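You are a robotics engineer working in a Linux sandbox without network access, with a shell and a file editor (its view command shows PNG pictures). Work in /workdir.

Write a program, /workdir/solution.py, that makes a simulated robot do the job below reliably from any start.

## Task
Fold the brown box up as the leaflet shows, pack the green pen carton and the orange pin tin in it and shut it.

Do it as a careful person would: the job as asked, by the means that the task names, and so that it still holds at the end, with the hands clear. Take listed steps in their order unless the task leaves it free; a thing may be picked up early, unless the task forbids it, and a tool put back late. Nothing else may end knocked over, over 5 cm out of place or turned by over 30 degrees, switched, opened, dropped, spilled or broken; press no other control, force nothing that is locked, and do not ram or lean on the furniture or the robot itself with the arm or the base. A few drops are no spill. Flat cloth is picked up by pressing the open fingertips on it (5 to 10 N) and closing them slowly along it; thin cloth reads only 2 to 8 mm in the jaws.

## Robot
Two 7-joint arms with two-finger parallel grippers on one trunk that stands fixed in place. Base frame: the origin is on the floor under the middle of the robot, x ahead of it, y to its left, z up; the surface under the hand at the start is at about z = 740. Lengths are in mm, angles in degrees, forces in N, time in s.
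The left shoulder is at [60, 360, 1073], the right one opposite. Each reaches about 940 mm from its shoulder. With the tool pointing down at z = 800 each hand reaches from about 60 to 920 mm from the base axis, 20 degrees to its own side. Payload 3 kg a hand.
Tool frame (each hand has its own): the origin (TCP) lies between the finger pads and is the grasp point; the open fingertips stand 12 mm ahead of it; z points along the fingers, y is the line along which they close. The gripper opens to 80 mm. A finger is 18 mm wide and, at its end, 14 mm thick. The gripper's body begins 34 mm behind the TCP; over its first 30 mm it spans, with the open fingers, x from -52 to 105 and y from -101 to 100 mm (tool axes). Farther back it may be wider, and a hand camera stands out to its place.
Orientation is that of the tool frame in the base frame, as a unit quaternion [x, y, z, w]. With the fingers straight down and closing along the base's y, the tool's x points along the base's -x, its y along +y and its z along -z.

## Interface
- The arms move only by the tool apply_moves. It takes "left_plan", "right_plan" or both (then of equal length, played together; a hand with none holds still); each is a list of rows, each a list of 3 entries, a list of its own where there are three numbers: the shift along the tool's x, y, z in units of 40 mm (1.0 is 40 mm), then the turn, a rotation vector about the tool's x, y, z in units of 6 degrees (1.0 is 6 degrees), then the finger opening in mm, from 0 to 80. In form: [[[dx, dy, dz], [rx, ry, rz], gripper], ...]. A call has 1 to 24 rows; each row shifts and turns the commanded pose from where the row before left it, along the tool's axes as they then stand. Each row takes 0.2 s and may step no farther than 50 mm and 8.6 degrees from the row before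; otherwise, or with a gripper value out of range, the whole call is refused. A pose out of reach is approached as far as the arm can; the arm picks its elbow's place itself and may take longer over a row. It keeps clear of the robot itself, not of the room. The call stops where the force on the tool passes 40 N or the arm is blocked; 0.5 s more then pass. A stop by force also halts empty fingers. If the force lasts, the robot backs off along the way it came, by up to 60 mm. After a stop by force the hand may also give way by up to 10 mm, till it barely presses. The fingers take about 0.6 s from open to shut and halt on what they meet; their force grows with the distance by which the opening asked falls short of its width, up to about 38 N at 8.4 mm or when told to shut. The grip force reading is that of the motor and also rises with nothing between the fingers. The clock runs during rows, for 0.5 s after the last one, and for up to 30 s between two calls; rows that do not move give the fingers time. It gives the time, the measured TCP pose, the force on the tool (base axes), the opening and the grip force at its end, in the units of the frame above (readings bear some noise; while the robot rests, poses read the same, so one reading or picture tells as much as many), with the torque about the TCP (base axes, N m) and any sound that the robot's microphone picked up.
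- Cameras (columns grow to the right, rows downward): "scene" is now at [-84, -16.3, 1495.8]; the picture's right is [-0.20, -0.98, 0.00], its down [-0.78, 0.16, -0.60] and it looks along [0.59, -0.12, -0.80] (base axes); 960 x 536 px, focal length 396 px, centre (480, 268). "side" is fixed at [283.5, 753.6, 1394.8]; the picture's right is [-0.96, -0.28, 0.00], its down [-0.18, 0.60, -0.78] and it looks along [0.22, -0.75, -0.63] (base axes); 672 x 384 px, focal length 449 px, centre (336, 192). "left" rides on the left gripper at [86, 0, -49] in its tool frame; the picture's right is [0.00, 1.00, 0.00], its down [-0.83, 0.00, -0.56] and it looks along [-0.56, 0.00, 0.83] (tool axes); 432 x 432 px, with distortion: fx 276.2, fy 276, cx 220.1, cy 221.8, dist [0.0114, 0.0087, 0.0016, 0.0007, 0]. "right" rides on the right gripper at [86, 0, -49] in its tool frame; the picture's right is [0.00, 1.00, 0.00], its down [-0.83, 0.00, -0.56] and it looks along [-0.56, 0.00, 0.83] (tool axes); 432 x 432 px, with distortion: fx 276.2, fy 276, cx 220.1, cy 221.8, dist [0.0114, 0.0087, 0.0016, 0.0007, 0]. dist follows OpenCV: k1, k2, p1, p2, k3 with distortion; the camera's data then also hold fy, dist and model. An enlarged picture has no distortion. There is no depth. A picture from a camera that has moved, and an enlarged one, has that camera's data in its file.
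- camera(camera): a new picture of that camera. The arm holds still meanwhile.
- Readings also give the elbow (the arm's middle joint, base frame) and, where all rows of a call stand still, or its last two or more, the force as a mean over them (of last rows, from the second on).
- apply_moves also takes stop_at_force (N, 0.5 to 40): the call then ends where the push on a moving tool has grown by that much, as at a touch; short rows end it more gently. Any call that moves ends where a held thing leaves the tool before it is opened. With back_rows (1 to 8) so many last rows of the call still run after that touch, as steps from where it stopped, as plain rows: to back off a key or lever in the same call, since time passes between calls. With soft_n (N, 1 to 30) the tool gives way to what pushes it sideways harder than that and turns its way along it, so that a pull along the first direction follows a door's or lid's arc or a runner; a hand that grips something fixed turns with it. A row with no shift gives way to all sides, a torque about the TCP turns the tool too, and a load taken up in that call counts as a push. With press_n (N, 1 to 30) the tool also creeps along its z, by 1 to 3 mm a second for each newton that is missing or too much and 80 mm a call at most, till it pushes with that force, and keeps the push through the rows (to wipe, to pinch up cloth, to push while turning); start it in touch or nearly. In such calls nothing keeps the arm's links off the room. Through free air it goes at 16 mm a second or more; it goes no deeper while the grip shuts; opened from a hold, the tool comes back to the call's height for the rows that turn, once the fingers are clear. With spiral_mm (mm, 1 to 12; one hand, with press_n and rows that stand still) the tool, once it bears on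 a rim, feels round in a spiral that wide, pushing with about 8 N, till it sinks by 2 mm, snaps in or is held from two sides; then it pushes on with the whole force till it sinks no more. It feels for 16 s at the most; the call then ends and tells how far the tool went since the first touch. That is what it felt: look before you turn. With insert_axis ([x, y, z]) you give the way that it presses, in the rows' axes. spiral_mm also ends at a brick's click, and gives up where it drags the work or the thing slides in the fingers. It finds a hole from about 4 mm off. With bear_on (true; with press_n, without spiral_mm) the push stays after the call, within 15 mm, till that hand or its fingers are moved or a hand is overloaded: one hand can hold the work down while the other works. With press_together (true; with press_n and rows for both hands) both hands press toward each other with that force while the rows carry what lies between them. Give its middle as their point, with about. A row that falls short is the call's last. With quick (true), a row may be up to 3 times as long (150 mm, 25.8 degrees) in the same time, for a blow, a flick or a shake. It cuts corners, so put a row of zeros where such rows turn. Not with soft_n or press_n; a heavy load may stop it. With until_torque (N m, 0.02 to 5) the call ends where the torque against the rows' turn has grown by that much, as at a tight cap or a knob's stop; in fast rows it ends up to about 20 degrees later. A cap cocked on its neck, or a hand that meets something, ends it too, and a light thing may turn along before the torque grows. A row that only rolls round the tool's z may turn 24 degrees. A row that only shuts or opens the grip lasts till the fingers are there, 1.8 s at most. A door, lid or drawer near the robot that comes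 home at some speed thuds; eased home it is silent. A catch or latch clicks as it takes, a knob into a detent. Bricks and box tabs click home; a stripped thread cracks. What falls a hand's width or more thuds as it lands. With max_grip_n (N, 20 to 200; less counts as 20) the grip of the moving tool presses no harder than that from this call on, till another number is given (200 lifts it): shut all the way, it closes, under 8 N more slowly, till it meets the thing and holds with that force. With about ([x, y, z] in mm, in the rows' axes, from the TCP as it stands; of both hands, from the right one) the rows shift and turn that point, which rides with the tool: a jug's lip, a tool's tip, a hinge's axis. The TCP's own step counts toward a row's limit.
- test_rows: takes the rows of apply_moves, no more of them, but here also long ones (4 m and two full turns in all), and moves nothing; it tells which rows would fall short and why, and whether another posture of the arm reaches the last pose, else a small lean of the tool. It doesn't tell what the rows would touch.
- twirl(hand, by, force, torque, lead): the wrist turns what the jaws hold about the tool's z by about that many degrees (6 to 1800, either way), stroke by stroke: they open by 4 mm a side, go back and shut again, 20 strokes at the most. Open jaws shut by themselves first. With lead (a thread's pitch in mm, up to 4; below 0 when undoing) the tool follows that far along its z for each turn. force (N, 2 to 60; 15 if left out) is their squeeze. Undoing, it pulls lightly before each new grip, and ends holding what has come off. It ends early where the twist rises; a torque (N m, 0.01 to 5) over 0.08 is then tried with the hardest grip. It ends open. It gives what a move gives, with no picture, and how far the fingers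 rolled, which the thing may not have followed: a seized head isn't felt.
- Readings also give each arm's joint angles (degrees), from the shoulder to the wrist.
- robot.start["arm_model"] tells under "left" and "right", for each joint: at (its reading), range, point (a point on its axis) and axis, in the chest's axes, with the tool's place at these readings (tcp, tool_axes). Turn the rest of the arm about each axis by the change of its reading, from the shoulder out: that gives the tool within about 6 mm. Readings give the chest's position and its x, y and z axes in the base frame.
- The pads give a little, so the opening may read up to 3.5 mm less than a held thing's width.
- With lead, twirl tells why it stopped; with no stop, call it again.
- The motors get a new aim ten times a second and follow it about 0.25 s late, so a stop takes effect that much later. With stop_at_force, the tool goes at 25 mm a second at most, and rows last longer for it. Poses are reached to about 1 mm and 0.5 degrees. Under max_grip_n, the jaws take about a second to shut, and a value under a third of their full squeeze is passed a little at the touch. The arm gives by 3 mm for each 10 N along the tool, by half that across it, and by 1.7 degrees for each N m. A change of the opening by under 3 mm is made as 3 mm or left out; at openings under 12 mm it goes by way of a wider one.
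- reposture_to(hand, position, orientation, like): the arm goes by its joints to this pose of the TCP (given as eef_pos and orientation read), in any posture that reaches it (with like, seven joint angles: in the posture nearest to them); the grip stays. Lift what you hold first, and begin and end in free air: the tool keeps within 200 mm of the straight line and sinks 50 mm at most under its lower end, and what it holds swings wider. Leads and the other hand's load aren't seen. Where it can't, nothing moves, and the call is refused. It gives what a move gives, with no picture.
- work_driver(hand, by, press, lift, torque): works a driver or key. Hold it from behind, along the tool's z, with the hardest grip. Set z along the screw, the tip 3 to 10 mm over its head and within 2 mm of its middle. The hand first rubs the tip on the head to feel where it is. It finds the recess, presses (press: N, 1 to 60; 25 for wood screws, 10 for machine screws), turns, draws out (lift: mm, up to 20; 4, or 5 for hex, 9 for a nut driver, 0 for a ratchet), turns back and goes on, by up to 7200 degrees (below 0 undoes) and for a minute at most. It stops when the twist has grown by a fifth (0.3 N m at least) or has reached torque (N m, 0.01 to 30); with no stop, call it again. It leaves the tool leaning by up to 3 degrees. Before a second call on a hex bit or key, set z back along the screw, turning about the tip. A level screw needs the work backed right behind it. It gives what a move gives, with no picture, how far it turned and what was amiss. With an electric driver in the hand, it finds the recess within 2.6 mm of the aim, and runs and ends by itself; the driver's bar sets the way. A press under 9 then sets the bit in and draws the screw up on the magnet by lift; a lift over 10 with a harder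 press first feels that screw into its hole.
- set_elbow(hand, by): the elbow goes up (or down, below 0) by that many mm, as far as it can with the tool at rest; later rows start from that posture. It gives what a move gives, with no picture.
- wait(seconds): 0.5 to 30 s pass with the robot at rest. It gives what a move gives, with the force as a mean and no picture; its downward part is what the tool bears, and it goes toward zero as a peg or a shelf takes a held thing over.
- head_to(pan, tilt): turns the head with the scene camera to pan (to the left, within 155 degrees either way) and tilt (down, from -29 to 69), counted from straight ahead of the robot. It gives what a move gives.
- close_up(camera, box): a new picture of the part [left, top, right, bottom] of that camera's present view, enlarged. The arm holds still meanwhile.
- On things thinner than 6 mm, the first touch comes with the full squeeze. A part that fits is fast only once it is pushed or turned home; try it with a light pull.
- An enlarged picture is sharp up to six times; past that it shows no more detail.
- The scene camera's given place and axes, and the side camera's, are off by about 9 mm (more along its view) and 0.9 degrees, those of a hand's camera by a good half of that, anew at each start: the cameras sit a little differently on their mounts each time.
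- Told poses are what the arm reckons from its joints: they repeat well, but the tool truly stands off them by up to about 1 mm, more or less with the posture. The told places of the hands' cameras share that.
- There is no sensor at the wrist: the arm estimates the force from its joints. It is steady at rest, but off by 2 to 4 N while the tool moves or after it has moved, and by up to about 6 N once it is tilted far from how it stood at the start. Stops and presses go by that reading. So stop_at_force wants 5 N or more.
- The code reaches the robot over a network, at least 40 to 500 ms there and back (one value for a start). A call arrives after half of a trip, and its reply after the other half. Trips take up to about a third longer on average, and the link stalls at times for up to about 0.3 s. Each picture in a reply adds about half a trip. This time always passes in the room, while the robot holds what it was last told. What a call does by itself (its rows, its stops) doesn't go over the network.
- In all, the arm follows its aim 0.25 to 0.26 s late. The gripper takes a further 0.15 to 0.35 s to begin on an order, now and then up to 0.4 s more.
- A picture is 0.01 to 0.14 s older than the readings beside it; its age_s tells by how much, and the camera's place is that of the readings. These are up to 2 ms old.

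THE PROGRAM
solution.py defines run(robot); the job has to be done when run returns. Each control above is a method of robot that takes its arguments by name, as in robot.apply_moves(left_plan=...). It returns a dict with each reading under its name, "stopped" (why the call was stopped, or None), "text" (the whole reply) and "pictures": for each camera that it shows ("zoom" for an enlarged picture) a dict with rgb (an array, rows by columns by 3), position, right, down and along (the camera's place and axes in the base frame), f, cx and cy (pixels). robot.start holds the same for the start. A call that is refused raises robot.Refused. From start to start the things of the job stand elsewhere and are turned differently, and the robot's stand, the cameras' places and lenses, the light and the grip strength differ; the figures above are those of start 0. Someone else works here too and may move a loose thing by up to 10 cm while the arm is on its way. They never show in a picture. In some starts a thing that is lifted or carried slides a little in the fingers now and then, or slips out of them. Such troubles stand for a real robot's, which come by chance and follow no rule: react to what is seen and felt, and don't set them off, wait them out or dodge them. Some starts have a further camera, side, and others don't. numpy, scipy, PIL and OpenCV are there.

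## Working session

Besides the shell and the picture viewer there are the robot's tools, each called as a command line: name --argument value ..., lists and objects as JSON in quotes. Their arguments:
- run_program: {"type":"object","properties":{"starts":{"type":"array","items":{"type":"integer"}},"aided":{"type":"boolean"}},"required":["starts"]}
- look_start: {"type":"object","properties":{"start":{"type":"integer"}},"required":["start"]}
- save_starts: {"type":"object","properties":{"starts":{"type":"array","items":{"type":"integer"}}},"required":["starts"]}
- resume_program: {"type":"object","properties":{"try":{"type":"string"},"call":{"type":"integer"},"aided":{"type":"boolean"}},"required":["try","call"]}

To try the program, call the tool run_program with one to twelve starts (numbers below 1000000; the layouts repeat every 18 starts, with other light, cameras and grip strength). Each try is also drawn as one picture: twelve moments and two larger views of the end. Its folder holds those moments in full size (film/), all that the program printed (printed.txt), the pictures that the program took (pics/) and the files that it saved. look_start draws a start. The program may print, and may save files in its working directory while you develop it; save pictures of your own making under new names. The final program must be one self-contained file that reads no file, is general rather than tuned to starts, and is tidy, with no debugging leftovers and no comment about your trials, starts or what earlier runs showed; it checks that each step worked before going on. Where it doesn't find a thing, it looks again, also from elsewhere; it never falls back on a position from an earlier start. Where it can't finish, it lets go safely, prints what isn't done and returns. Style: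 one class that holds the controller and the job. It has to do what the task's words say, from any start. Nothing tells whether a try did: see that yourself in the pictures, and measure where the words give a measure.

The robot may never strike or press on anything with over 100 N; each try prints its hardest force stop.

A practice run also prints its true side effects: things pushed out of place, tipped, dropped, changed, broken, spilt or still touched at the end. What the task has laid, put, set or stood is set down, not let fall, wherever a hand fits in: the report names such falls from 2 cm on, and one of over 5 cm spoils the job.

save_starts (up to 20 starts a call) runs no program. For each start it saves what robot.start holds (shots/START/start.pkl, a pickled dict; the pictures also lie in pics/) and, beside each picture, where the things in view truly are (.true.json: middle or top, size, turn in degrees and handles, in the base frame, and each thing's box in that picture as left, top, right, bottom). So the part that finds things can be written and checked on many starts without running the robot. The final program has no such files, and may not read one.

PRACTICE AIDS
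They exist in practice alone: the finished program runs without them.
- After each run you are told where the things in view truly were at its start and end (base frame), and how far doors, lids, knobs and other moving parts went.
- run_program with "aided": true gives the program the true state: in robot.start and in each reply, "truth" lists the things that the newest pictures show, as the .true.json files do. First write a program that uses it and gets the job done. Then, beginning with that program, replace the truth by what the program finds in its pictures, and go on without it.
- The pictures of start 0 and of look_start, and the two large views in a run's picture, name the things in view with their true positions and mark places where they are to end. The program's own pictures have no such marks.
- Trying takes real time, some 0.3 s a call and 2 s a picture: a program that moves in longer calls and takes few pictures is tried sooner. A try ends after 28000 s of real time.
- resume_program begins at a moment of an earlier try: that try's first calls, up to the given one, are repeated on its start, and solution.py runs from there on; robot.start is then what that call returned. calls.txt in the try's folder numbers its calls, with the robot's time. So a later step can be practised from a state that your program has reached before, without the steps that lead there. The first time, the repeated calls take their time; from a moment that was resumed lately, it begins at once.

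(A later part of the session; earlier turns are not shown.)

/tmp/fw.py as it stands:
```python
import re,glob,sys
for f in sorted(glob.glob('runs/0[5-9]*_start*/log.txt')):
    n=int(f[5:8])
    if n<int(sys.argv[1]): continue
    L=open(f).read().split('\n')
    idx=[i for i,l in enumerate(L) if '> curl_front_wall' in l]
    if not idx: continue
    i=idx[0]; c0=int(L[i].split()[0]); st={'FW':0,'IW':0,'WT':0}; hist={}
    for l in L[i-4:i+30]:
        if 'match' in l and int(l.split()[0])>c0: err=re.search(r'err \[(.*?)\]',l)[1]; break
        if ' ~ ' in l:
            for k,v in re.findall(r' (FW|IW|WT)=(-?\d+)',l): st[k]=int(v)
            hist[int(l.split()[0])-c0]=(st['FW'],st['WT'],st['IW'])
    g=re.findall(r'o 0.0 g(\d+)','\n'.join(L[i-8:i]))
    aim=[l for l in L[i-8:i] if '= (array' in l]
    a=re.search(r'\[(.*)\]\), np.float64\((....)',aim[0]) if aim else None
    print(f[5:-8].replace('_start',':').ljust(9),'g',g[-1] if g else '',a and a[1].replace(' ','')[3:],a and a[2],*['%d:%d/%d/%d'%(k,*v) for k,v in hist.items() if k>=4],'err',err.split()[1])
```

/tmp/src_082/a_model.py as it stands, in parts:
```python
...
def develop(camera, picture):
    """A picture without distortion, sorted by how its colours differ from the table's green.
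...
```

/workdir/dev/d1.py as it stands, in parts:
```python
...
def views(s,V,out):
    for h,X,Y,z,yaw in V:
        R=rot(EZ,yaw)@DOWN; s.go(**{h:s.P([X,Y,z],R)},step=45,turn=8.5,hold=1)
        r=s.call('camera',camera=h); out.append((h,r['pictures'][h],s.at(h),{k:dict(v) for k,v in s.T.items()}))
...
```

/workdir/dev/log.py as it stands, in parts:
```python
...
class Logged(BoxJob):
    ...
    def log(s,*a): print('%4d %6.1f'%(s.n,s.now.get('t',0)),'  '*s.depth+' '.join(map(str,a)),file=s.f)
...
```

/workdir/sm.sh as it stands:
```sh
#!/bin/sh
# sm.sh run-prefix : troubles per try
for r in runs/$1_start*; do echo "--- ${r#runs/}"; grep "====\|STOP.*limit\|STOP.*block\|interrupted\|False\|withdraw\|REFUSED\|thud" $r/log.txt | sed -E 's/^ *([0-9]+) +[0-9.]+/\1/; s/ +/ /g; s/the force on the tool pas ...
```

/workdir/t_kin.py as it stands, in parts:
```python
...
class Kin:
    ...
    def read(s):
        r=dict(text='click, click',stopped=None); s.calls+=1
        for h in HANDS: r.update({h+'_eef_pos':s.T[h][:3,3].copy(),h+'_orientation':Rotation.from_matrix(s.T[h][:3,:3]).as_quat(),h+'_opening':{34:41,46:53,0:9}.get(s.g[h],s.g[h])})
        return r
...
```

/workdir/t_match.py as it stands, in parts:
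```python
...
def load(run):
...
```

run_program --starts '[452,5015,470,457,413,400,436,469,468,463]' --aided true

```text
start 452: the program ran to its end; ended at 451 s after 213 calls; force stops 1, the hardest at 40 N; side effects: none; picture: runs/083_start452/film.png
truly, at the start (base frame, mm): brown box middle [463.0, 215.0, 741.0], turned -18.0 degrees; green pen carton middle [331.0, -43.0, 749.0], turned -58.0 degrees; brown box inside top [463.0, 217.0, 743.0], turned -18.0 degrees; orange pin tin middle [500.0, -65.0, 749.0], turned -158.0 degrees; brown box back wall middle [497.0, 319.0, 741.0], turned to -0.0 degrees (shut 90.0, open 0.0); brown box lid middle [530.0, 418.0, 741.0], turned to 0.0 degrees (shut 90.0, open 0.0); brown box right back ear middle [610.0, 280.0, 741.0], turned to 0.0 degrees (shut 90.0, open 0.0); brown box right lid wing middle [633.0, 387.0, 741.0], turned to 0.0 degrees (shut 90.0, open 0.0); brown box left back ear middle [383.0, 355.0, 741.0], turned to 0.0 degrees (shut 90.0, open 0.0); brown box left lid wing middle [428.0, 455.0, 741.0], turned to 0.0 degrees (shut 90.0, open 0.0); brown box right side middle [576.0, 178.0, 741.0], turned to 0.0 degrees (shut 90.0, open 0.0); brown box left side middle [350.0, 252.0, 741.0], turned to 0.0 degrees (shut 90.0, open 0.0); brown box lid flap middle [561.0, 512.0, 741.0], turned to 0.0 degrees (shut 90.0, open 0.0); brown box inner wall middle [410.0, 53.0, 741.0], turned to -0.0 degrees (shut 90.0, open 0.0); brown box wall top middle [419.0, 82.0, 741.0], turned to -0.0 degrees (shut 90.0, open 0.0); brown box front wall middle [429.0, 111.0, 741.0], turned to -0.0 degrees (shut 90.0, open 0.0)
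truly, at the end (base frame, mm): brown box middle [430.0, 30.0, 741.0], turned -12.0 degrees; green pen carton middle [683.0, -87.0, 749.0], turned -120.0 degrees; brown box inside top [431.0, 32.0, 743.0], turned -12.0 degrees; orange pin tin middle [766.0, -134.0, 749.0], turned -143.0 degrees; brown box lid flap middle [497.0, 336.0, 742.0], turned to 0.1 degrees (shut 90.0, open 0.0); thumb nut middle [530.0, 750.0, 747.0], turned 90.0 degrees; brown box left lid wing middle [371.0, 265.0, 742.0], turned to 0.2 degrees (shut 90.0, open 0.0); die spring middle [610.0, 750.0, 752.0], turned 90.0 degrees; brown box lid middle [476.0, 239.0, 741.0], turned to -0.0 degrees (shut 90.0, open 0.0)
truly, parts that move: brown box back wall turns from 90 (shut) to 0 (open) degrees: -0 at the start, -2.2 to 1.8 on the way, 0 at the end; brown box lid turns from 90 (shut) to 0 (open) degrees: 0 at the start, 0 to 1.3 on the way, -0 at the end; brown box right back ear turns from 90 (shut) to 0 (open) degrees: 0 at the start, -46.9 to 0.1 on the way, -21.7 at the end; brown box right lid wing turns from 90 (shut) to 0 (open) degrees: 0 at the start, 0 to 1.4 on the way, 1 at the end; brown box left back ear turns from 90 (shut) to 0 (open) degrees: 0 at the start, -50.7 to 0 on the way, -23.8 at the end; brown box left lid wing turns from 90 (shut) to 0 (open) degrees: 0 at the start, 0 to 0.2 on the way, 0.2 at the end; brown box right side turns from 90 (shut) to 0 (open) degrees: 0 at the start, 0 to 151.6 on the way, 89.5 at the end; brown box left side turns from 90 (shut) to 0 (open) degrees: 0 at the start, 0 to 152.7 on the way, 89.5 at the end
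The box is folded, packed and shut.
calls 213 t 450.7

start 5015: the program ran to its end; ended at 465 s after 233 calls; force stops 0; side effects: none; picture: runs/083_start5015/film.png
truly, at the start (base frame, mm): brown box middle [427.0, 126.0, 742.0], turned 6.0 degrees; green pen carton middle [414.0, -157.0, 749.0], turned 171.0 degrees; brown box inside top [426.0, 127.0, 743.0], turned 6.0 degrees; orange pin tin middle [575.0, -66.0, 749.0], turned -119.0 degrees; box leaflet middle [721.0, 205.0, 873.0], turned -91.0 degrees; brown box right back ear middle [533.0, 246.0, 742.0], turned to -0.0 degrees (shut 90.0, open 0.0); brown box right lid wing middle [511.0, 353.0, 742.0], turned to -0.0 degrees (shut 90.0, open 0.0); brown box back wall middle [415.0, 234.0, 742.0], turned to -0.1 degrees (shut 90.0, open 0.0); brown box lid middle [403.0, 338.0, 742.0], turned to 0.1 degrees (shut 90.0, open 0.0); brown box right side middle [545.0, 139.0, 742.0], turned to -0.0 degrees (shut 90.0, open 0.0); brown box inner wall middle [445.0, -44.0, 742.0], turned to 0.0 degrees (shut 90.0, open 0.0); brown box right front ear middle [557.0, 32.0, 742.0], turned to 0.0 degrees (shut 90.0, open 0.0); brown box wall top middle [442.0, -14.0, 742.0], turned to -0.0 degrees (shut 90.0, open 0.0); brown box lid flap middle [393.0, 436.0, 741.0], turned to -0.0 degrees (shut 90.0, open 0.0); brown box front wall middle [438.0, 17.0, 742.0], turned to 0.0 degrees (shut 90.0, open 0.0); brown box left lid wing middle [295.0, 329.0, 742.0], turned to -0.0 degrees (shut 90.0, open 0.0)
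truly, at the end (base frame, mm): brown box middle [440.0, -22.0, 742.0], turned 6.0 degrees; green pen carton middle [660.0, -167.0, 749.0], turned -105.0 degrees; brown box inside top [440.0, -20.0, 743.0], turned 6.0 degrees; orange pin tin middle [731.0, -204.0, 749.0], turned 180.0 degrees; thumb nut middle [580.0, 650.0, 747.0], turned 90.0 degrees; brown box lid flap middle [407.0, 289.0, 742.0], turned to 0.0 degrees (shut 90.0, open 0.0); die spring middle [660.0, 650.0, 752.0], turned 90.0 degrees
truly, parts that move: brown box right back ear turns from 90 (shut) to 0 (open) degrees: -0 at the start, -37 to 0.1 on the way, -16.4 at the end; brown box right lid wing turns from 90 (shut) to 0 (open) degrees: -0 at the start, -0 to 0.9 on the way, 0.7 at the end; brown box back wall turns from 90 (shut) to 0 (open) degrees: -0.1 at the start, -0.2 to 2 on the way, -0 at the end; brown box lid turns from 90 (shut) to 0 (open) degrees: 0.1 at the start, 0 to 0.1 on the way, 0 at the end; brown box right side turns from 90 (shut) to 0 (open) degrees: -0 at the start, -0 to 149.2 on the way, 89.4 at the end; brown box inner wall turns from 90 (shut) to 0 (open) degrees: 0 at the start, 0 to 130 on the way, 89.3 at the end; brown box right front ear turns from 90 (shut) to 0 (open) degrees: 0 at the start, -37.1 to 155 on the way, 89.6 at the end; brown box wall top turns from 90 (shut) to 0 (open) degrees: -0 at the start, -0 to 91.5 on the way, 90 at the end
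The box is folded, packed and shut.
calls 233 t 465.0

start 470: the program ran to its end; ended at 437 s after 216 calls; force stops 0; side effects: none; picture: runs/083_start470/film.png
truly, at the start (base frame, mm): brown box middle [463.0, 215.0, 741.0], turned -18.0 degrees; green pen carton middle [331.0, -43.0, 749.0], turned -58.0 degrees; brown box inside top [463.0, 217.0, 743.0], turned -18.0 degrees; orange pin tin middle [500.0, -65.0, 749.0], turned -158.0 degrees; brown box inner wall middle [410.0, 53.0, 741.0], turned to -0.0 degrees (shut 90.0, open 0.0); brown box right front ear middle [542.0, 76.0, 741.0], turned to -0.0 degrees (shut 90.0, open 0.0); brown box lid middle [530.0, 418.0, 741.0], turned to 0.0 degrees (shut 90.0, open 0.0); brown box wall top middle [419.0, 82.0, 741.0], turned to -0.0 degrees (shut 90.0, open 0.0); brown box back wall middle [497.0, 319.0, 741.0], turned to -0.0 degrees (shut 90.0, open 0.0); brown box left lid wing middle [428.0, 455.0, 741.0], turned to 0.0 degrees (shut 90.0, open 0.0); brown box front wall middle [429.0, 111.0, 741.0], turned to -0.0 degrees (shut 90.0, open 0.0); brown box lid flap middle [561.0, 512.0, 741.0], turned to 0.0 degrees (shut 90.0, open 0.0); brown box right lid wing middle [633.0, 387.0, 741.0], turned to 0.0 degrees (shut 90.0, open 0.0); brown box left back ear middle [383.0, 355.0, 741.0], turned to 0.0 degrees (shut 90.0, open 0.0); brown box right back ear middle [610.0, 280.0, 741.0], turned to 0.0 degrees (shut 90.0, open 0.0); brown box right side middle [576.0, 178.0, 741.0], turned to 0.0 degrees (shut 90.0, open 0.0)
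truly, at the end (base frame, mm): brown box middle [427.0, 29.0, 742.0], turned -13.0 degrees; green pen carton middle [685.0, -93.0, 749.0], turned -104.0 degrees; brown box inside top [427.0, 31.0, 743.0], turned -13.0 degrees; orange pin tin middle [767.0, -133.0, 749.0], turned -158.0 degrees; brown box lid flap middle [496.0, 334.0, 742.0], turned to 0.1 degrees (shut 90.0, open 0.0); thumb nut middle [530.0, 750.0, 747.0], turned 90.0 degrees; brown box left lid wing middle [369.0, 264.0, 742.0], turned to 0.2 degrees (shut 90.0, open 0.0); die spring middle [610.0, 750.0, 752.0], turned 90.0 degrees; brown box lid middle [474.0, 237.0, 741.0], turned to 0.0 degrees (shut 90.0, open 0.0)
truly, parts that move: brown box inner wall turns from 90 (shut) to 0 (open) degrees: -0 at the start, -0 to 128.5 on the way, 89.8 at the end; brown box right front ear turns from 90 (shut) to 0 (open) degrees: -0 at the start, -34.3 to 155.5 on the way, 89.6 at the end; brown box lid turns from 90 (shut) to 0 (open) degrees: 0 at the start, 0 to 0 on the way, 0 at the end; brown box wall top turns from 90 (shut) to 0 (open) degrees: -0 at the start, -0 to 91 on the way, 89.5 at the end; brown box back wall turns from 90 (shut) to 0 (open) degrees: -0 at the start, -0 to 1.8 on the way, -0 at the end; brown box left lid wing turns from 90 (shut) to 0 (open) degrees: 0 at the start, 0 to 0.2 on the way, 0.2 at the end; brown box front wall turns from 90 (shut) to 0 (open) degrees: -0 at the start, -0 to 90.5 on the way, 89.5 at the end; brown box lid flap turns from 90 (shut) to 0 (open) degrees: 0 at the start, 0 to 0.1 on the way, 0.1 at the end
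The box is folded, packed and shut.
calls 216 t 437.2

start 457: the program ran to its end; ended at 446 s after 207 calls; force stops 0; side effects: none; picture: runs/083_start457/film.png
truly, at the start (base frame, mm): brown box middle [574.0, 239.0, 742.0], turned 0.0 degrees; green pen carton middle [522.0, -152.0, 749.0], turned -51.0 degrees; brown box inside top [574.0, 241.0, 743.0], turned 0.0 degrees; orange pin tin middle [551.0, -39.0, 749.0], turned 173.0 degrees; brown box back wall middle [574.0, 348.0, 742.0], turned to -0.1 degrees (shut 90.0, open 0.0); brown box left side middle [455.0, 239.0, 742.0], turned to -0.0 degrees (shut 90.0, open 0.0); brown box right side middle [693.0, 239.0, 742.0], turned to -0.0 degrees (shut 90.0, open 0.0); brown box left back ear middle [455.0, 347.0, 742.0], turned to -0.0 degrees (shut 90.0, open 0.0); brown box right back ear middle [693.0, 346.0, 742.0], turned to -0.0 degrees (shut 90.0, open 0.0); brown box front wall middle [574.0, 130.0, 742.0], turned to 0.0 degrees (shut 90.0, open 0.0); brown box wall top middle [574.0, 99.0, 742.0], turned to -0.0 degrees (shut 90.0, open 0.0); brown box lid middle [574.0, 452.0, 742.0], turned to 0.1 degrees (shut 90.0, open 0.0); brown box left front ear middle [455.0, 131.0, 742.0], turned to 0.0 degrees (shut 90.0, open 0.0); brown box right front ear middle [693.0, 131.0, 742.0], turned to 0.0 degrees (shut 90.0, open 0.0); brown box inner wall middle [574.0, 68.0, 742.0], turned to 0.0 degrees (shut 90.0, open 0.0); brown box left lid wing middle [466.0, 456.0, 742.0], turned to -0.0 degrees (shut 90.0, open 0.0)
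truly, at the end (base frame, mm): brown box middle [536.0, -24.0, 742.0], turned -1.0 degrees; green pen carton middle [768.0, -116.0, 749.0], turned -105.0 degrees; brown box inside top [536.0, -22.0, 743.0], turned -1.0 degrees; orange pin tin middle [816.0, -180.0, 749.0], turned 98.0 degrees; brown box lid flap middle [539.0, 289.0, 742.0], turned to 0.0 degrees (shut 90.0, open 0.0); thumb nut middle [680.0, 700.0, 747.0], turned 90.0 degrees
truly, parts that move: brown box back wall turns from 90 (shut) to 0 (open) degrees: -0.1 at the start, -0.1 to 1.1 on the way, -0 at the end; brown box left side turns from 90 (shut) to 0 (open) degrees: -0 at the start, -0.1 to 150.5 on the way, 89.2 at the end; brown box right side turns from 90 (shut) to 0 (open) degrees: -0 at the start, -0 to 146.8 on the way, 89.2 at the end; brown box left back ear turns from 90 (shut) to 0 (open) degrees: -0 at the start, -42.5 to -0 on the way, -19 at the end; brown box right back ear turns from 90 (shut) to 0 (open) degrees: -0 at the start, -27.9 to 0.1 on the way, -11.9 at the end; brown box front wall turns from 90 (shut) to 0 (open) degrees: 0 at the start, 0 to 90.5 on the way, 89.5 at the end; brown box wall top turns from 90 (shut) to 0 (open) degrees: -0 at the start, -0 to 89.9 on the way, 88.5 at the end; brown box lid turns from 90 (shut) to 0 (open) degrees: 0.1 at the start, 0 to 0.1 on the way, 0 at the end
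The box is folded, packed and shut.
calls 207 t 445.6

start 413: the program ran to its end; ended at 492 s after 225 calls; force stops 0; side effects: none; picture: runs/083_start413/film.png
truly, at the start (base frame, mm): brown box middle [448.0, 276.0, 741.0], turned -13.0 degrees; green pen carton middle [404.0, -44.0, 749.0], turned 102.0 degrees; brown box inside top [449.0, 278.0, 743.0], turned -13.0 degrees; orange pin tin middle [624.0, 46.0, 749.0], turned 79.0 degrees; brown box left back ear middle [357.0, 408.0, 741.0], turned to 0.0 degrees (shut 90.0, open 0.0); brown box left side middle [332.0, 303.0, 741.0], turned to 0.0 degrees (shut 90.0, open 0.0); brown box back wall middle [473.0, 382.0, 741.0], turned to -0.0 degrees (shut 90.0, open 0.0); brown box left lid wing middle [392.0, 512.0, 741.0], turned to 0.0 degrees (shut 90.0, open 0.0); brown box lid middle [497.0, 484.0, 741.0], turned to 0.0 degrees (shut 90.0, open 0.0); brown box left front ear middle [308.0, 198.0, 741.0], turned to -0.0 degrees (shut 90.0, open 0.0); brown box front wall middle [424.0, 169.0, 741.0], turned to -0.0 degrees (shut 90.0, open 0.0); brown box right back ear middle [589.0, 354.0, 741.0], turned to 0.0 degrees (shut 90.0, open 0.0); brown box right side middle [564.0, 249.0, 741.0], turned to 0.0 degrees (shut 90.0, open 0.0); brown box wall top middle [417.0, 139.0, 741.0], turned to -0.0 degrees (shut 90.0, open 0.0); brown box inner wall middle [410.0, 110.0, 741.0], turned to -0.0 degrees (shut 90.0, open 0.0); brown box right lid wing middle [603.0, 463.0, 741.0], turned to 0.0 degrees (shut 90.0, open 0.0)
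truly, at the end (base frame, mm): brown box middle [547.0, 65.0, 741.0], turned -5.0 degrees; green pen carton middle [323.0, -47.0, 749.0], turned 105.0 degrees; brown box inside top [547.0, 66.0, 743.0], turned -5.0 degrees; orange pin tin middle [733.0, -73.0, 749.0], turned 78.0 degrees; brown box lid flap middle [575.0, 376.0, 742.0], turned to 0.0 degrees (shut 90.0, open 0.0); brown box left lid wing middle [458.0, 290.0, 742.0], turned to 0.4 degrees (shut 90.0, open 0.0); thumb nut middle [580.0, 800.0, 747.0], turned 90.0 degrees; brown box lid middle [566.0, 277.0, 741.0], turned to -0.0 degrees (shut 90.0, open 0.0)
truly, parts that move: brown box left back ear turns from 90 (shut) to 0 (open) degrees: 0 at the start, -46.7 to 0 on the way, -22.1 at the end; brown box left side turns from 90 (shut) to 0 (open) degrees: 0 at the start, 0 to 151.6 on the way, 89.4 at the end; brown box back wall turns from 90 (shut) to 0 (open) degrees: -0 at the start, -0.5 to 1.3 on the way, 0 at the end; brown box left lid wing turns from 90 (shut) to 0 (open) degrees: 0 at the start, 0 to 0.5 on the way, 0.4 at the end; brown box lid turns from 90 (shut) to 0 (open) degrees: 0 at the start, -0.1 to 0.3 on the way, -0 at the end; brown box left front ear turns from 90 (shut) to 0 (open) degrees: -0 at the start, -46.8 to 153.7 on the way, 89.6 at the end; brown box front wall turns from 90 (shut) to 0 (open) degrees: -0 at the start, -0.1 to 90.6 on the way, 89.5 at the end; brown box right back ear turns from 90 (shut) to 0 (open) degrees: 0 at the start, -31 to 0.3 on the way, -13.5 at the end
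The box is folded, packed and shut.
calls 225 t 491.9

start 400: the program ran to its end; ended at 428 s after 221 calls; force stops 0; side effects: none; picture: runs/083_start400/film.png
truly, at the start (base frame, mm): brown box middle [413.0, 92.0, 742.0], turned -17.0 degrees; green pen carton middle [379.0, -244.0, 749.0], turned -30.0 degrees; brown box inside top [413.0, 93.0, 743.0], turned -17.0 degrees; orange pin tin middle [516.0, -177.0, 749.0], turned -36.0 degrees; brown box right lid wing middle [578.0, 269.0, 742.0], turned to -0.0 degrees (shut 90.0, open 0.0); box leaflet middle [720.0, 52.0, 873.0], turned -93.0 degrees; brown box right back ear middle [558.0, 161.0, 742.0], turned to -0.0 degrees (shut 90.0, open 0.0); brown box lid middle [474.0, 296.0, 742.0], turned to 0.1 degrees (shut 90.0, open 0.0); brown box back wall middle [444.0, 196.0, 742.0], turned to -0.1 degrees (shut 90.0, open 0.0); brown box lid flap middle [502.0, 391.0, 741.0], turned to -0.0 degrees (shut 90.0, open 0.0); brown box right side middle [527.0, 58.0, 742.0], turned to -0.0 degrees (shut 90.0, open 0.0); brown box left lid wing middle [371.0, 330.0, 742.0], turned to -0.0 degrees (shut 90.0, open 0.0); brown box left back ear middle [329.0, 229.0, 742.0], turned to -0.0 degrees (shut 90.0, open 0.0); brown box right front ear middle [496.0, -45.0, 742.0], turned to 0.0 degrees (shut 90.0, open 0.0); brown box inner wall middle [364.0, -72.0, 742.0], turned to 0.0 degrees (shut 90.0, open 0.0); brown box wall top middle [373.0, -43.0, 742.0], turned to -0.0 degrees (shut 90.0, open 0.0)
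truly, at the end (base frame, mm): brown box middle [399.0, 48.0, 742.0], turned 0.0 degrees; green pen carton middle [622.0, -242.0, 749.0], turned 30.0 degrees; brown box inside top [399.0, 50.0, 743.0], turned 0.0 degrees; orange pin tin middle [720.0, -276.0, 749.0], turned 24.0 degrees; thumb nut middle [530.0, 600.0, 747.0], turned 90.0 degrees; brown box lid flap middle [398.0, 361.0, 742.0], turned to 0.0 degrees (shut 90.0, open 0.0); die spring middle [610.0, 600.0, 752.0], turned 90.0 degrees; brown box lid middle [398.0, 262.0, 741.0], turned to 0.0 degrees (shut 90.0, open 0.0); brown box right lid wing middle [506.0, 266.0, 742.0], turned to 1.1 degrees (shut 90.0, open 0.0); brown box left lid wing middle [290.0, 265.0, 742.0], turned to 0.3 degrees (shut 90.0, open 0.0); press bar middle [710.0, 600.0, 760.0], turned -94.0 degrees
truly, parts that move: brown box right lid wing turns from 90 (shut) to 0 (open) degrees: -0 at the start, -0 to 1.5 on the way, 1.1 at the end; brown box right back ear turns from 90 (shut) to 0 (open) degrees: -0 at the start, -46.9 to 0.1 on the way, -21.4 at the end; brown box lid turns from 90 (shut) to 0 (open) degrees: 0.1 at the start, 0 to 0.1 on the way, 0 at the end; brown box back wall turns from 90 (shut) to 0 (open) degrees: -0.1 at the start, -0.1 to 1.2 on the way, -0 at the end; brown box lid flap turns from 90 (shut) to 0 (open) degrees: -0 at the start, -0 to -0 on the way, 0 at the end; brown box right side turns from 90 (shut) to 0 (open) degrees: -0 at the start, -0 to 151.6 on the way, 89.7 at the end; brown box left lid wing turns from 90 (shut) to 0 (open) degrees: -0 at the start, -0 to 0.3 on the way, 0.3 at the end; brown box left back ear turns from 90 (shut) to 0 (open) degrees: -0 at the start, -42.5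 to -0 on the way, -18.7 at the end
The box is folded, packed and shut.
calls 221 t 428.3

start 436: the program ran to its end; ended at 472 s after 230 calls; force stops 0; side effects: none; picture: runs/083_start436/film.png
truly, at the start (base frame, mm): brown box middle [413.0, 91.0, 742.0], turned -17.0 degrees; green pen carton middle [379.0, -244.0, 749.0], turned -30.0 degrees; brown box inside top [414.0, 93.0, 743.0], turned -17.0 degrees; orange pin tin middle [515.0, -177.0, 749.0], turned -36.0 degrees; brown box right lid wing middle [578.0, 268.0, 742.0], turned to -0.0 degrees (shut 90.0, open 0.0); brown box right back ear middle [558.0, 161.0, 742.0], turned to -0.0 degrees (shut 90.0, open 0.0); brown box lid middle [474.0, 296.0, 742.0], turned to 0.1 degrees (shut 90.0, open 0.0); brown box back wall middle [444.0, 196.0, 742.0], turned to -0.1 degrees (shut 90.0, open 0.0); box leaflet middle [720.0, 52.0, 873.0], turned -93.0 degrees; brown box right side middle [527.0, 57.0, 742.0], turned to -0.0 degrees (shut 90.0, open 0.0); brown box lid flap middle [502.0, 391.0, 741.0], turned to -0.0 degrees (shut 90.0, open 0.0); brown box left lid wing middle [371.0, 330.0, 742.0], turned to -0.0 degrees (shut 90.0, open 0.0); brown box left back ear middle [330.0, 228.0, 742.0], turned to -0.0 degrees (shut 90.0, open 0.0); brown box right front ear middle [496.0, -46.0, 742.0], turned to 0.0 degrees (shut 90.0, open 0.0); brown box inner wall middle [364.0, -72.0, 742.0], turned to 0.0 degrees (shut 90.0, open 0.0); brown box wall top middle [373.0, -43.0, 742.0], turned to -0.0 degrees (shut 90.0, open 0.0)
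truly, at the end (base frame, mm): brown box middle [401.0, 48.0, 742.0], turned 0.0 degrees; green pen carton middle [624.0, -239.0, 749.0], turned 30.0 degrees; brown box inside top [401.0, 50.0, 743.0], turned 0.0 degrees; orange pin tin middle [732.0, -264.0, 749.0], turned 24.0 degrees; thumb nut middle [530.0, 600.0, 747.0], turned 90.0 degrees; brown box lid flap middle [398.0, 361.0, 742.0], turned to 0.1 degrees (shut 90.0, open 0.0); die spring middle [610.0, 600.0, 752.0], turned 90.0 degrees; brown box lid middle [399.0, 261.0, 741.0], turned to 0.0 degrees (shut 90.0, open 0.0); brown box right lid wing middle [507.0, 265.0, 742.0], turned to 1.0 degrees (shut 90.0, open 0.0); brown box left lid wing middle [291.0, 264.0, 742.0], turned to 0.2 degrees (shut 90.0, open 0.0); press bar middle [710.0, 600.0, 760.0], turned -94.0 degrees
truly, parts that move: brown box right lid wing turns from 90 (shut) to 0 (open) degrees: -0 at the start, -0 to 1.3 on the way, 1 at the end; brown box right back ear turns from 90 (shut) to 0 (open) degrees: -0 at the start, -44.6 to 0.1 on the way, -20.2 at the end; brown box lid turns from 90 (shut) to 0 (open) degrees: 0.1 at the start, 0 to 0.1 on the way, 0 at the end; brown box back wall turns from 90 (shut) to 0 (open) degrees: -0.1 at the start, -0.1 to 1.2 on the way, -0 at the end; brown box right side turns from 90 (shut) to 0 (open) degrees: -0 at the start, -0 to 151 on the way, 89.7 at the end; brown box lid flap turns from 90 (shut) to 0 (open) degrees: -0 at the start, -0 to 0.1 on the way, 0.1 at the end; brown box left lid wing turns from 90 (shut) to 0 (open) degrees: -0 at the start, -0 to 0.3 on the way, 0.2 at the end; brown box left back ear turns from 90 (shut) to 0 (open) degrees: -0 at the start, -40.4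 to -0 on the way, -17.7 at the end
The box is folded, packed and shut.
calls 230 t 472.0

start 469: the program ran to its end; ended at 810 s after 529 calls; force stops 0; side effects: none; picture: runs/083_start469/film.png
truly, at the start (base frame, mm): brown box middle [479.0, 23.0, 741.0], turned 1.0 degrees; green pen carton middle [638.0, -214.0, 749.0], turned 41.0 degrees; brown box inside top [479.0, 25.0, 743.0], turned 1.0 degrees; orange pin tin middle [756.0, -207.0, 749.0], turned 170.0 degrees; brown box right back ear middle [596.0, 133.0, 741.0], turned to 0.0 degrees (shut 90.0, open 0.0); brown box right side middle [599.0, 25.0, 741.0], turned to -0.0 degrees (shut 90.0, open 0.0); brown box right lid wing middle [583.0, 242.0, 741.0], turned to 0.0 degrees (shut 90.0, open 0.0); brown box back wall middle [477.0, 132.0, 741.0], turned to -0.0 degrees (shut 90.0, open 0.0); box leaflet middle [852.0, 182.0, 873.0], turned -82.0 degrees; brown box lid middle [475.0, 236.0, 741.0], turned to 0.0 degrees (shut 90.0, open 0.0); brown box right front ear middle [601.0, -82.0, 741.0], turned to -0.0 degrees (shut 90.0, open 0.0); brown box front wall middle [482.0, -86.0, 741.0], turned to -0.0 degrees (shut 90.0, open 0.0); brown box lid flap middle [473.0, 335.0, 741.0], turned to 0.0 degrees (shut 90.0, open 0.0); brown box inner wall middle [483.0, -148.0, 741.0], turned to -0.0 degrees (shut 90.0, open 0.0); brown box left back ear middle [358.0, 128.0, 741.0], turned to 0.0 degrees (shut 90.0, open 0.0); brown box wall top middle [482.0, -117.0, 741.0], turned to -0.0 degrees (shut 90.0, open 0.0)
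truly, at the end (base frame, mm): brown box middle [479.0, 23.0, 741.0], turned 1.0 degrees; green pen carton middle [638.0, -214.0, 749.0], turned 41.0 degrees; brown box inside top [479.0, 25.0, 743.0], turned 1.0 degrees; orange pin tin middle [756.0, -207.0, 749.0], turned 170.0 degrees; brown box lid flap middle [473.0, 335.0, 741.0], turned to 0.0 degrees (shut 90.0, open 0.0); thumb nut middle [680.0, 600.0, 747.0], turned 90.0 degrees; brown box left lid wing middle [367.0, 237.0, 741.0], turned to 0.0 degrees (shut 90.0, open 0.0); brown box lid middle [475.0, 236.0, 741.0], turned to 0.0 degrees (shut 90.0, open 0.0)
truly, parts that move: brown box right back ear turns from 90 (shut) to 0 (open) degrees: 0 at the start, 0 to 0 on the way, 0 at the end; brown box right side turns from 90 (shut) to 0 (open) degrees: -0 at the start, -0 to -0 on the way, -0 at the end; brown box right lid wing turns from 90 (shut) to 0 (open) degrees: 0 at the start, 0 to 0 on the way, 0 at the end; brown box back wall turns from 90 (shut) to 0 (open) degrees: -0 at the start, -0 to -0 on the way, -0 at the end; brown box lid turns from 90 (shut) to 0 (open) degrees: 0 at the start, 0 to 0 on the way, 0 at the end; brown box right front ear turns from 90 (shut) to 0 (open) degrees: -0 at the start, -0 to -0 on the way, -0 at the end; brown box front wall turns from 90 (shut) to 0 (open) degrees: -0 at the start, -0 to -0 on the way, -0 at the end; brown box lid flap turns from 90 (shut) to 0 (open) degrees: 0 at the start, 0 to 0 on the way, 0 at the end
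Stopped: finding the blank failed. Not done: finding the blank; surveying the table; folding one side up; folding the other side up; folding the front ears in; rolling the front wall over them.
calls 529 t 809.6

start 468: the program ran to its end; ended at 581 s after 281 calls; force stops 1, the hardest at 46 N; side effects: none; picture: runs/083_start468/film.png
truly, at the start (base frame, mm): brown box middle [574.0, 65.0, 741.0], turned -14.0 degrees; green pen carton middle [402.0, -190.0, 749.0], turned 144.0 degrees; brown box inside top [575.0, 67.0, 743.0], turned -14.0 degrees; orange pin tin middle [562.0, -185.0, 749.0], turned 175.0 degrees; brown box back wall middle [601.0, 171.0, 741.0], turned to -0.0 degrees (shut 90.0, open 0.0); brown box left back ear middle [485.0, 198.0, 741.0], turned to 0.0 degrees (shut 90.0, open 0.0); brown box left side middle [459.0, 94.0, 741.0], turned to 0.0 degrees (shut 90.0, open 0.0); brown box right back ear middle [716.0, 140.0, 741.0], turned to 0.0 degrees (shut 90.0, open 0.0); brown box right side middle [690.0, 36.0, 741.0], turned to 0.0 degrees (shut 90.0, open 0.0); brown box lid middle [626.0, 272.0, 741.0], turned to 0.0 degrees (shut 90.0, open 0.0); brown box front wall middle [548.0, -41.0, 741.0], turned to -0.0 degrees (shut 90.0, open 0.0); brown box left lid wing middle [522.0, 302.0, 741.0], turned to 0.0 degrees (shut 90.0, open 0.0); brown box left front ear middle [433.0, -10.0, 741.0], turned to -0.0 degrees (shut 90.0, open 0.0); brown box right lid wing middle [732.0, 249.0, 741.0], turned to 0.0 degrees (shut 90.0, open 0.0); brown box wall top middle [540.0, -71.0, 741.0], turned to -0.0 degrees (shut 90.0, open 0.0); brown box right front ear middle [664.0, -68.0, 741.0], turned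 to -0.0 degrees (shut 90.0, open 0.0)
truly, at the end (base frame, mm): brown box middle [484.0, -21.0, 741.0], turned -13.0 degrees; green pen carton middle [708.0, -170.0, 749.0], turned -120.0 degrees; brown box inside top [484.0, -20.0, 743.0], turned -13.0 degrees; orange pin tin middle [791.0, -216.0, 749.0], turned 175.0 degrees; thumb nut middle [580.0, 650.0, 747.0], turned 90.0 degrees; die spring middle [660.0, 650.0, 752.0], turned 90.0 degrees; brown box lid flap middle [553.0, 284.0, 742.0], turned to 0.1 degrees (shut 90.0, open 0.0)
truly, parts that move: brown box back wall turns from 90 (shut) to 0 (open) degrees: -0 at the start, -0 to 3.1 on the way, 0 at the end; brown box left back ear turns from 90 (shut) to 0 (open) degrees: 0 at the start, -47.1 to 0 on the way, -22 at the end; brown box left side turns from 90 (shut) to 0 (open) degrees: 0 at the start, -0.1 to 151.7 on the way, 89.7 at the end; brown box right back ear turns from 90 (shut) to 0 (open) degrees: 0 at the start, -39.2 to 0 on the way, -17 at the end; brown box right side turns from 90 (shut) to 0 (open) degrees: 0 at the start, 0 to 149.7 on the way, 89.7 at the end; brown box lid turns from 90 (shut) to 0 (open) degrees: 0 at the start, -0.1 to 0 on the way, -0 at the end; brown box front wall turns from 90 (shut) to 0 (open) degrees: -0 at the start, -0.2 to 90.5 on the way, 89.5 at the end; brown box left lid wing turns from 90 (shut) to 0 (open) degrees: 0 at the start, 0 to 0.2 on the way, 0.2 at the end
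The box is folded, packed and shut.
calls 281 t 581.0

start 463: the program ran to its end; ended at 574 s after 281 calls; force stops 0; side effects: none; picture: runs/083_start463/film.png
truly, at the start (base frame, mm): brown box middle [410.0, 121.0, 741.0], turned -18.0 degrees; green pen carton middle [497.0, -131.0, 749.0], turned -155.0 degrees; brown box inside top [410.0, 123.0, 743.0], turned -18.0 degrees; orange pin tin middle [640.0, -177.0, 749.0], turned -40.0 degrees; box leaflet middle [779.0, 276.0, 873.0], turned -71.0 degrees; brown box right back ear middle [556.0, 188.0, 741.0], turned to 0.0 degrees (shut 90.0, open 0.0); brown box right lid wing middle [578.0, 295.0, 741.0], turned to 0.0 degrees (shut 90.0, open 0.0); brown box right side middle [523.0, 85.0, 741.0], turned to -0.0 degrees (shut 90.0, open 0.0); brown box back wall middle [443.0, 225.0, 741.0], turned to -0.0 degrees (shut 90.0, open 0.0); brown box lid middle [474.0, 324.0, 741.0], turned to 0.0 degrees (shut 90.0, open 0.0); brown box right front ear middle [491.0, -17.0, 741.0], turned to -0.0 degrees (shut 90.0, open 0.0); brown box lid flap middle [504.0, 419.0, 741.0], turned to 0.0 degrees (shut 90.0, open 0.0); brown box front wall middle [377.0, 17.0, 741.0], turned to -0.0 degrees (shut 90.0, open 0.0); brown box left back ear middle [329.0, 259.0, 741.0], turned to 0.0 degrees (shut 90.0, open 0.0); brown box left lid wing middle [372.0, 360.0, 741.0], turned to 0.0 degrees (shut 90.0, open 0.0); brown box wall top middle [367.0, -13.0, 741.0], turned to -0.0 degrees (shut 90.0, open 0.0)
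truly, at the end (base frame, mm): brown box middle [520.0, -42.0, 742.0], turned 0.0 degrees; green pen carton middle [720.0, -119.0, 749.0], turned -90.0 degrees; brown box inside top [520.0, -40.0, 743.0], turned 0.0 degrees; orange pin tin middle [792.0, -181.0, 749.0], turned -115.0 degrees; thumb nut middle [580.0, 700.0, 747.0], turned 90.0 degrees; brown box lid flap middle [521.0, 271.0, 742.0], turned to 0.0 degrees (shut 90.0, open 0.0); die spring middle [660.0, 700.0, 752.0], turned 90.0 degrees
truly, parts that move: brown box right back ear turns from 90 (shut) to 0 (open) degrees: 0 at the start, -33.4 to 0 on the way, -14.5 at the end; brown box right lid wing turns from 90 (shut) to 0 (open) degrees: 0 at the start, 0 to 0.6 on the way, 0.5 at the end; brown box right side turns from 90 (shut) to 0 (open) degrees: -0 at the start, -0 to 148.3 on the way, 89.3 at the end; brown box back wall turns from 90 (shut) to 0 (open) degrees: -0 at the start, -0.1 to 1.9 on the way, -0 at the end; brown box lid turns from 90 (shut) to 0 (open) degrees: 0 at the start, 0 to 0.1 on the way, 0 at the end; brown box right front ear turns from 90 (shut) to 0 (open) degrees: -0 at the start, -33.5 to 156.6 on the way, 89.6 at the end; brown box lid flap turns from 90 (shut) to 0 (open) degrees: 0 at the start, 0 to 0 on the way, 0 at the end; brown box front wall turns from 90 (shut) to 0 (open) degrees: -0 at the start, -0 to 90.5 on the way, 89.5 at the end
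The box is folded, packed and shut.
calls 281 t 574.2
```

```bash
cd /workdir; python /tmp/fw.py 83; ./sm.sh 083 | grep -v "^$" | cut -c1-200 | head -70; head -30 runs/083_start469/log.txt | cut -c1-200; cat vw.py
```

```text
083:400   g 30 -204.3,0.4 3.37 4:1/44/16 5:12/74/9 8:75/53/6 10:40/43/6 err -0.5
083:413   g 29 -205.7,-0.9 5.51 4:2/17/33 5:2/12/97 8:76/7/61 10:40/7/55 err 0.5
083:436   g 31 -205.7,0.4 3.54 4:3/38/20 5:11/66/12 8:76/46/8 10:40/38/8 err 1.3
083:452   g 33 -205.7,0.8 4.75 4:0/44/15 5:10/71/6 8:74/50/3 10:39/39/3 err 2.4
083:457   g 18 -205.7,0.4 2.95 4:4/23/32 5:0/20/96 8:69/15/71 10:37/9/55 err -0.7
083:463   g 24 -205.7,0.3 2.90 4:2/18/40 5:2/15/103 8:70/10/76 10:37/6/59 err 0.9
083:468   g 30 -205.7,0. 4.11 4:0/41/15 6:0/29/22 9:27/54/29 11:12/28/13 err 0.5
083:470   g 24 -205.7,0. 2.72 4:1/17/41 5:1/12/108 8:71/9/76 10:34/5/62 err 0.8
083:5015  g 34 -205.7,0.1 3.20 4:3/18/38 5:0/13/106 8:71/10/75 10:36/6/60 err 1.4
--- 083_start400
[0@0] [1@23] [2@25] [3@80] [4@117] [5@162] 
--- 083_start413
[0@0] [1@23] [2@25] [3@89] [4@125] [5@159] 
--- 083_start436
[0@0] [1@23] [2@25] [3@90] [4@126] [5@171] 
--- 083_start452
[0@0] [1@23] [2@25] [3@80] [4@117] [5@151] 
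   197 STOP row 8 (right hand): LIMIT at 40 N 
--- 083_start457
[0@0] [1@23] [2@25] [3@80] [4@117] [5@151] 
--- 083_start463
[0@0] [1@23] [2@25] [3@80] [4@119] [5@153] 
   183 interrupted: the right hand falls short 
   184 > withdraw [5@196] 
--- 083_start468
[0@0] [1@23] [2@25] [3@80] [4@116] [5@150] 
   170 STOP row 9 (right hand): LIMIT at 46 N 
   182 interrupted: the inner wall has caught on the ears 
   183 > withdraw [5@195] 
   217 interrupted: the inner wall has caught on the ears 
   218 > withdraw [5@230] 
--- 083_start469
[0@0] 
   3 match scene False 
   25 match scene False 
   47 match scene False 
   67 => False [0@67] 
   69 match scene False 
   91 match scene False 
   113 match scene False 
   133 => False [0@133] 
   135 match scene False 
   157 match scene False 
   179 match scene False 
   199 => False [0@199] 
   201 match scene False 
   245 match scene False 
   265 => False [0@265] 
   267 match scene False 
   289 match scene False 
   311 match scene False 
   331 => False [0@331] 
   333 match scene False 
   355 match scene False 
   377 match scene False 
   397 => False [0@397] 
   399 match scene False 
   421 match scene False 
   443 match scene False 
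   463 => False [0@463] 
   465 match scene False 
   487 match scene False 
   509 match scene False 
   529 => False 
   529 > withdraw 
--- 083_start470
[0@0] [1@23] [2@25] [3@80] [4@116] [5@150] 
--- 083_start5015
[0@0] [1@23] [2@25] [3@94] [4@131] [5@177] 
   0    0.0 ==== 0 finding the blank
   1    2.8 ~  [479.  23.   1.   0.]
   3    4.0 > search
   3    4.0   match scene False est [492.6   7.4   1.8]  | err [ 13.3 -15.2   0.6] 
   5   13.5 posture left [-94.  41. 112. 141. -42.  64. -43.]
  15   31.2 posture right [-60.  37.  99. 130. -41.  64. -29.]
  25   43.1 > search
  25   43.1   match scene False est [485.3  20.2   2. ]  | err [ 6.  -2.4  0.8] 
  27   47.8 posture left [-98.  42. 114. 143. -43.  64. -43.]
  37   62.7 posture right [-60.  37.  99. 130. -41.  64. -29.]
  47   75.0 > search
  47   75.0   match scene False est [499.2  19.9   1.8]  | err [19.9 -2.7  0.6] 
  49   79.2 posture left [-95.  41. 111. 141. -43.  64. -44.]
  59   96.3 posture right [-60.  37.  99. 130. -41.  64. -29.]
  67  106.7 => False est [478.7  21.3   1.5]  | err [-0.6 -1.3  0.3] 
  67  106.7 ==== 0 finding the blank
  69  108.3 > search
  69  108.3   match scene False est [492.7   7.2   1.8]  | err [ 13.4 -15.4   0.6] 
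  71  113.3 posture left [-94.  41. 112. 141. -42.  64. -43.]
  81  129.8 posture right [-60.  37.  99. 130. -41.  63. -29.]
  91  142.7 > search
  91  142.7   match scene False est [485.3  20.4   2.1]  | err [ 6.  -2.2  0.9] 
  93  147.1 posture left [-98.  42. 114. 143. -43.  65. -43.]
 103  162.2 posture right [-60.  37.  99. 130. -41.  64. -29.]
 113  175.4 > search
 113  175.4   match scene False est [499.8   5.6   1.7]  | err [ 20.5 -17.    0.5] 
 115  179.8 posture left [-92.  41. 110. 140. -43.  64. -43.]
 125  194.8 posture right [-60.  37.  99. 130. -41.  64. -29.]
 133  206.7 => False est [478.5  21.3   1.2]  | err [-0.8 -1.3  0. ] 
 133  206.7 ==== 0 finding the blank
import pickle,cv2,numpy as np,sys
ims=[]
for spec in sys.argv[1:]:
    run,ns=spec.split(':'); V=pickle.load(open(f'runs/{run}/views.pkl','rb'))
    for n in map(int,ns.split(',')):
        v=min(V,key=lambda v:abs(v[0]-n)); im=v[2]['rgb'][...,::-1].copy(); im=cv2.resize(im,(im.shape[1]*360//im.shape[0],360),interpolation=cv2.INTER_AREA); cv2.putText(im,'%s:%d'%(run[4:],v[0]),(3,14),0,.5,(0,255,255)); ims.append(im)
rows=[[]]
for im in ims:
    if sum(i.shape[1] for i in rows[-1])+im.shape[1]>1450: rows.append([])
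    rows[-1].append(im)
rows=[np.hstack(r) for r in rows]; W=max(r.shape[1] for r in rows)
cv2.imwrite('m0.png',np.vstack([np.pad(r,((0,0),(0,W-r.shape[1]),(0,0))) for r in rows]))
```

```bash
cd /workdir && python vw.py 083_start469:3,7,9,11,17,19,21
```

```text
(no output)
```

View /workdir/m0.png

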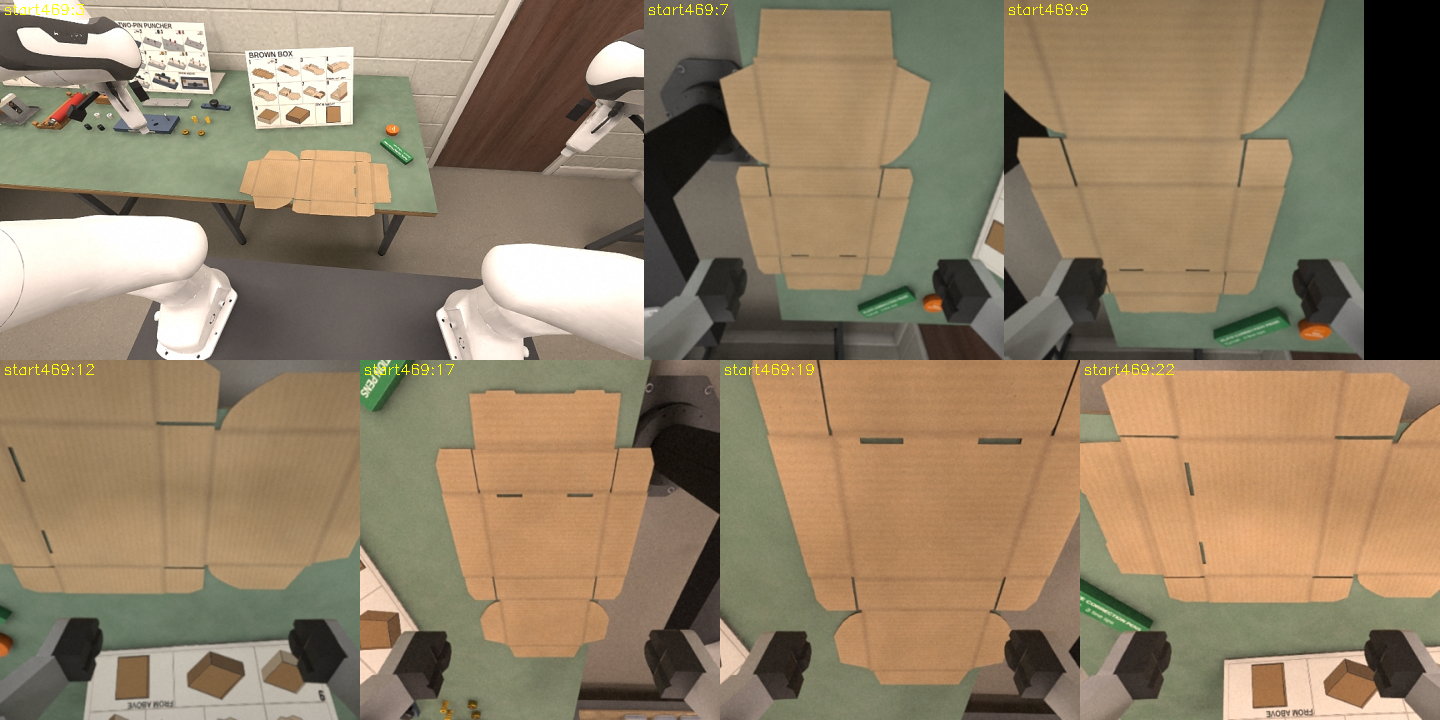

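```bash
cd /workdir && cat > /tmp/mask.py <<'E'
import pickle,sys,cv2,numpy as np
sys.path.insert(0,'/workdir')
src=''.join(open(f'/workdir/src/{n}.py').read() for n in 'a_model b_move c_see d_room e_fold'.split())
exec(src)
run,ns=sys.argv[1].split(':'); V=pickle.load(open(f'runs/{run}/views.pkl','rb'))
ims=[]
for n in map(int,ns.split(',')):
    v=min(V,key=lambda v:abs(v[0]-n)); w=develop(v[1],v[2])
    im=np.zeros(w.card.shape+(3,),np.uint8); im[w.card]=(60,120,200); im[w.table]=(60,140,60)
    b=np.clip((w.brown+0.2)*200,0,255).astype(np.uint8); b=np.dstack([b]*3)
    im=np.vstack([im,b]); ims.append(cv2.resize(im,(im.shape[1]*720//im.shape[0],720),interpolation=cv2.INTER_AREA))
cv2.imwrite('m0.png',np.hstack(ims))
E
python /tmp/mask.py 083_start469:3,17,22; python - <<'E'
import pickle,numpy as np
V=pickle.load(open('/workdir/runs/083_start469/views.pkl','rb'))
def show(n,pts):
    v=min(V,key=lambda v:abs(v[0]-n)); rgb=v[2]['rgb'].astype(float)
    for name,(x,y) in pts.items():
        r,g,b=np.log(rgb[y-3:y+4,x-3:x+4].mean((0,1))+4); print(n,name,np.exp([r,g,b]).round(),round(r-g,2),round(b-g,2))
show(3,dict(card=(480,270),table=(300,250),floor=(480,350),floor2=(720,300),edge=(300,298)))
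show(17,dict(card=(220,200),table=(50,200),floor=(390,220),floor2=(340,290)))
show(22,dict(card=(220,150),table=(120,340),floor=(10,40),floor2=(420,15)))
show(7,dict(card=(220,200),table=(380,200),floor=(80,220)))
E
```

```text
3 card [234. 184. 133.] 0.24 -0.33
3 table [149. 162. 131.] -0.08 -0.21
3 floor [92. 81. 67.] 0.13 -0.2
3 floor2 [143. 127. 110.] 0.13 -0.14
3 edge [124.  97.  68.] 0.25 -0.35
17 card [200. 150. 106.] 0.29 -0.35
17 table [137. 143. 113.] -0.04 -0.24
17 floor [142. 120. 103.] 0.17 -0.15
17 floor2 [144. 122. 102.] 0.17 -0.17
22 card [202. 153. 107.] 0.28 -0.35
22 table [137. 139. 112.] -0.01 -0.22
22 floor [152. 129. 109.] 0.17 -0.16
22 floor2 [166. 141. 123.] 0.16 -0.14
7 card [164. 138. 103.] 0.18 -0.29
7 table [118. 133. 112.] -0.12 -0.17
7 floor [114. 107.  97.] 0.06 -0.1
```

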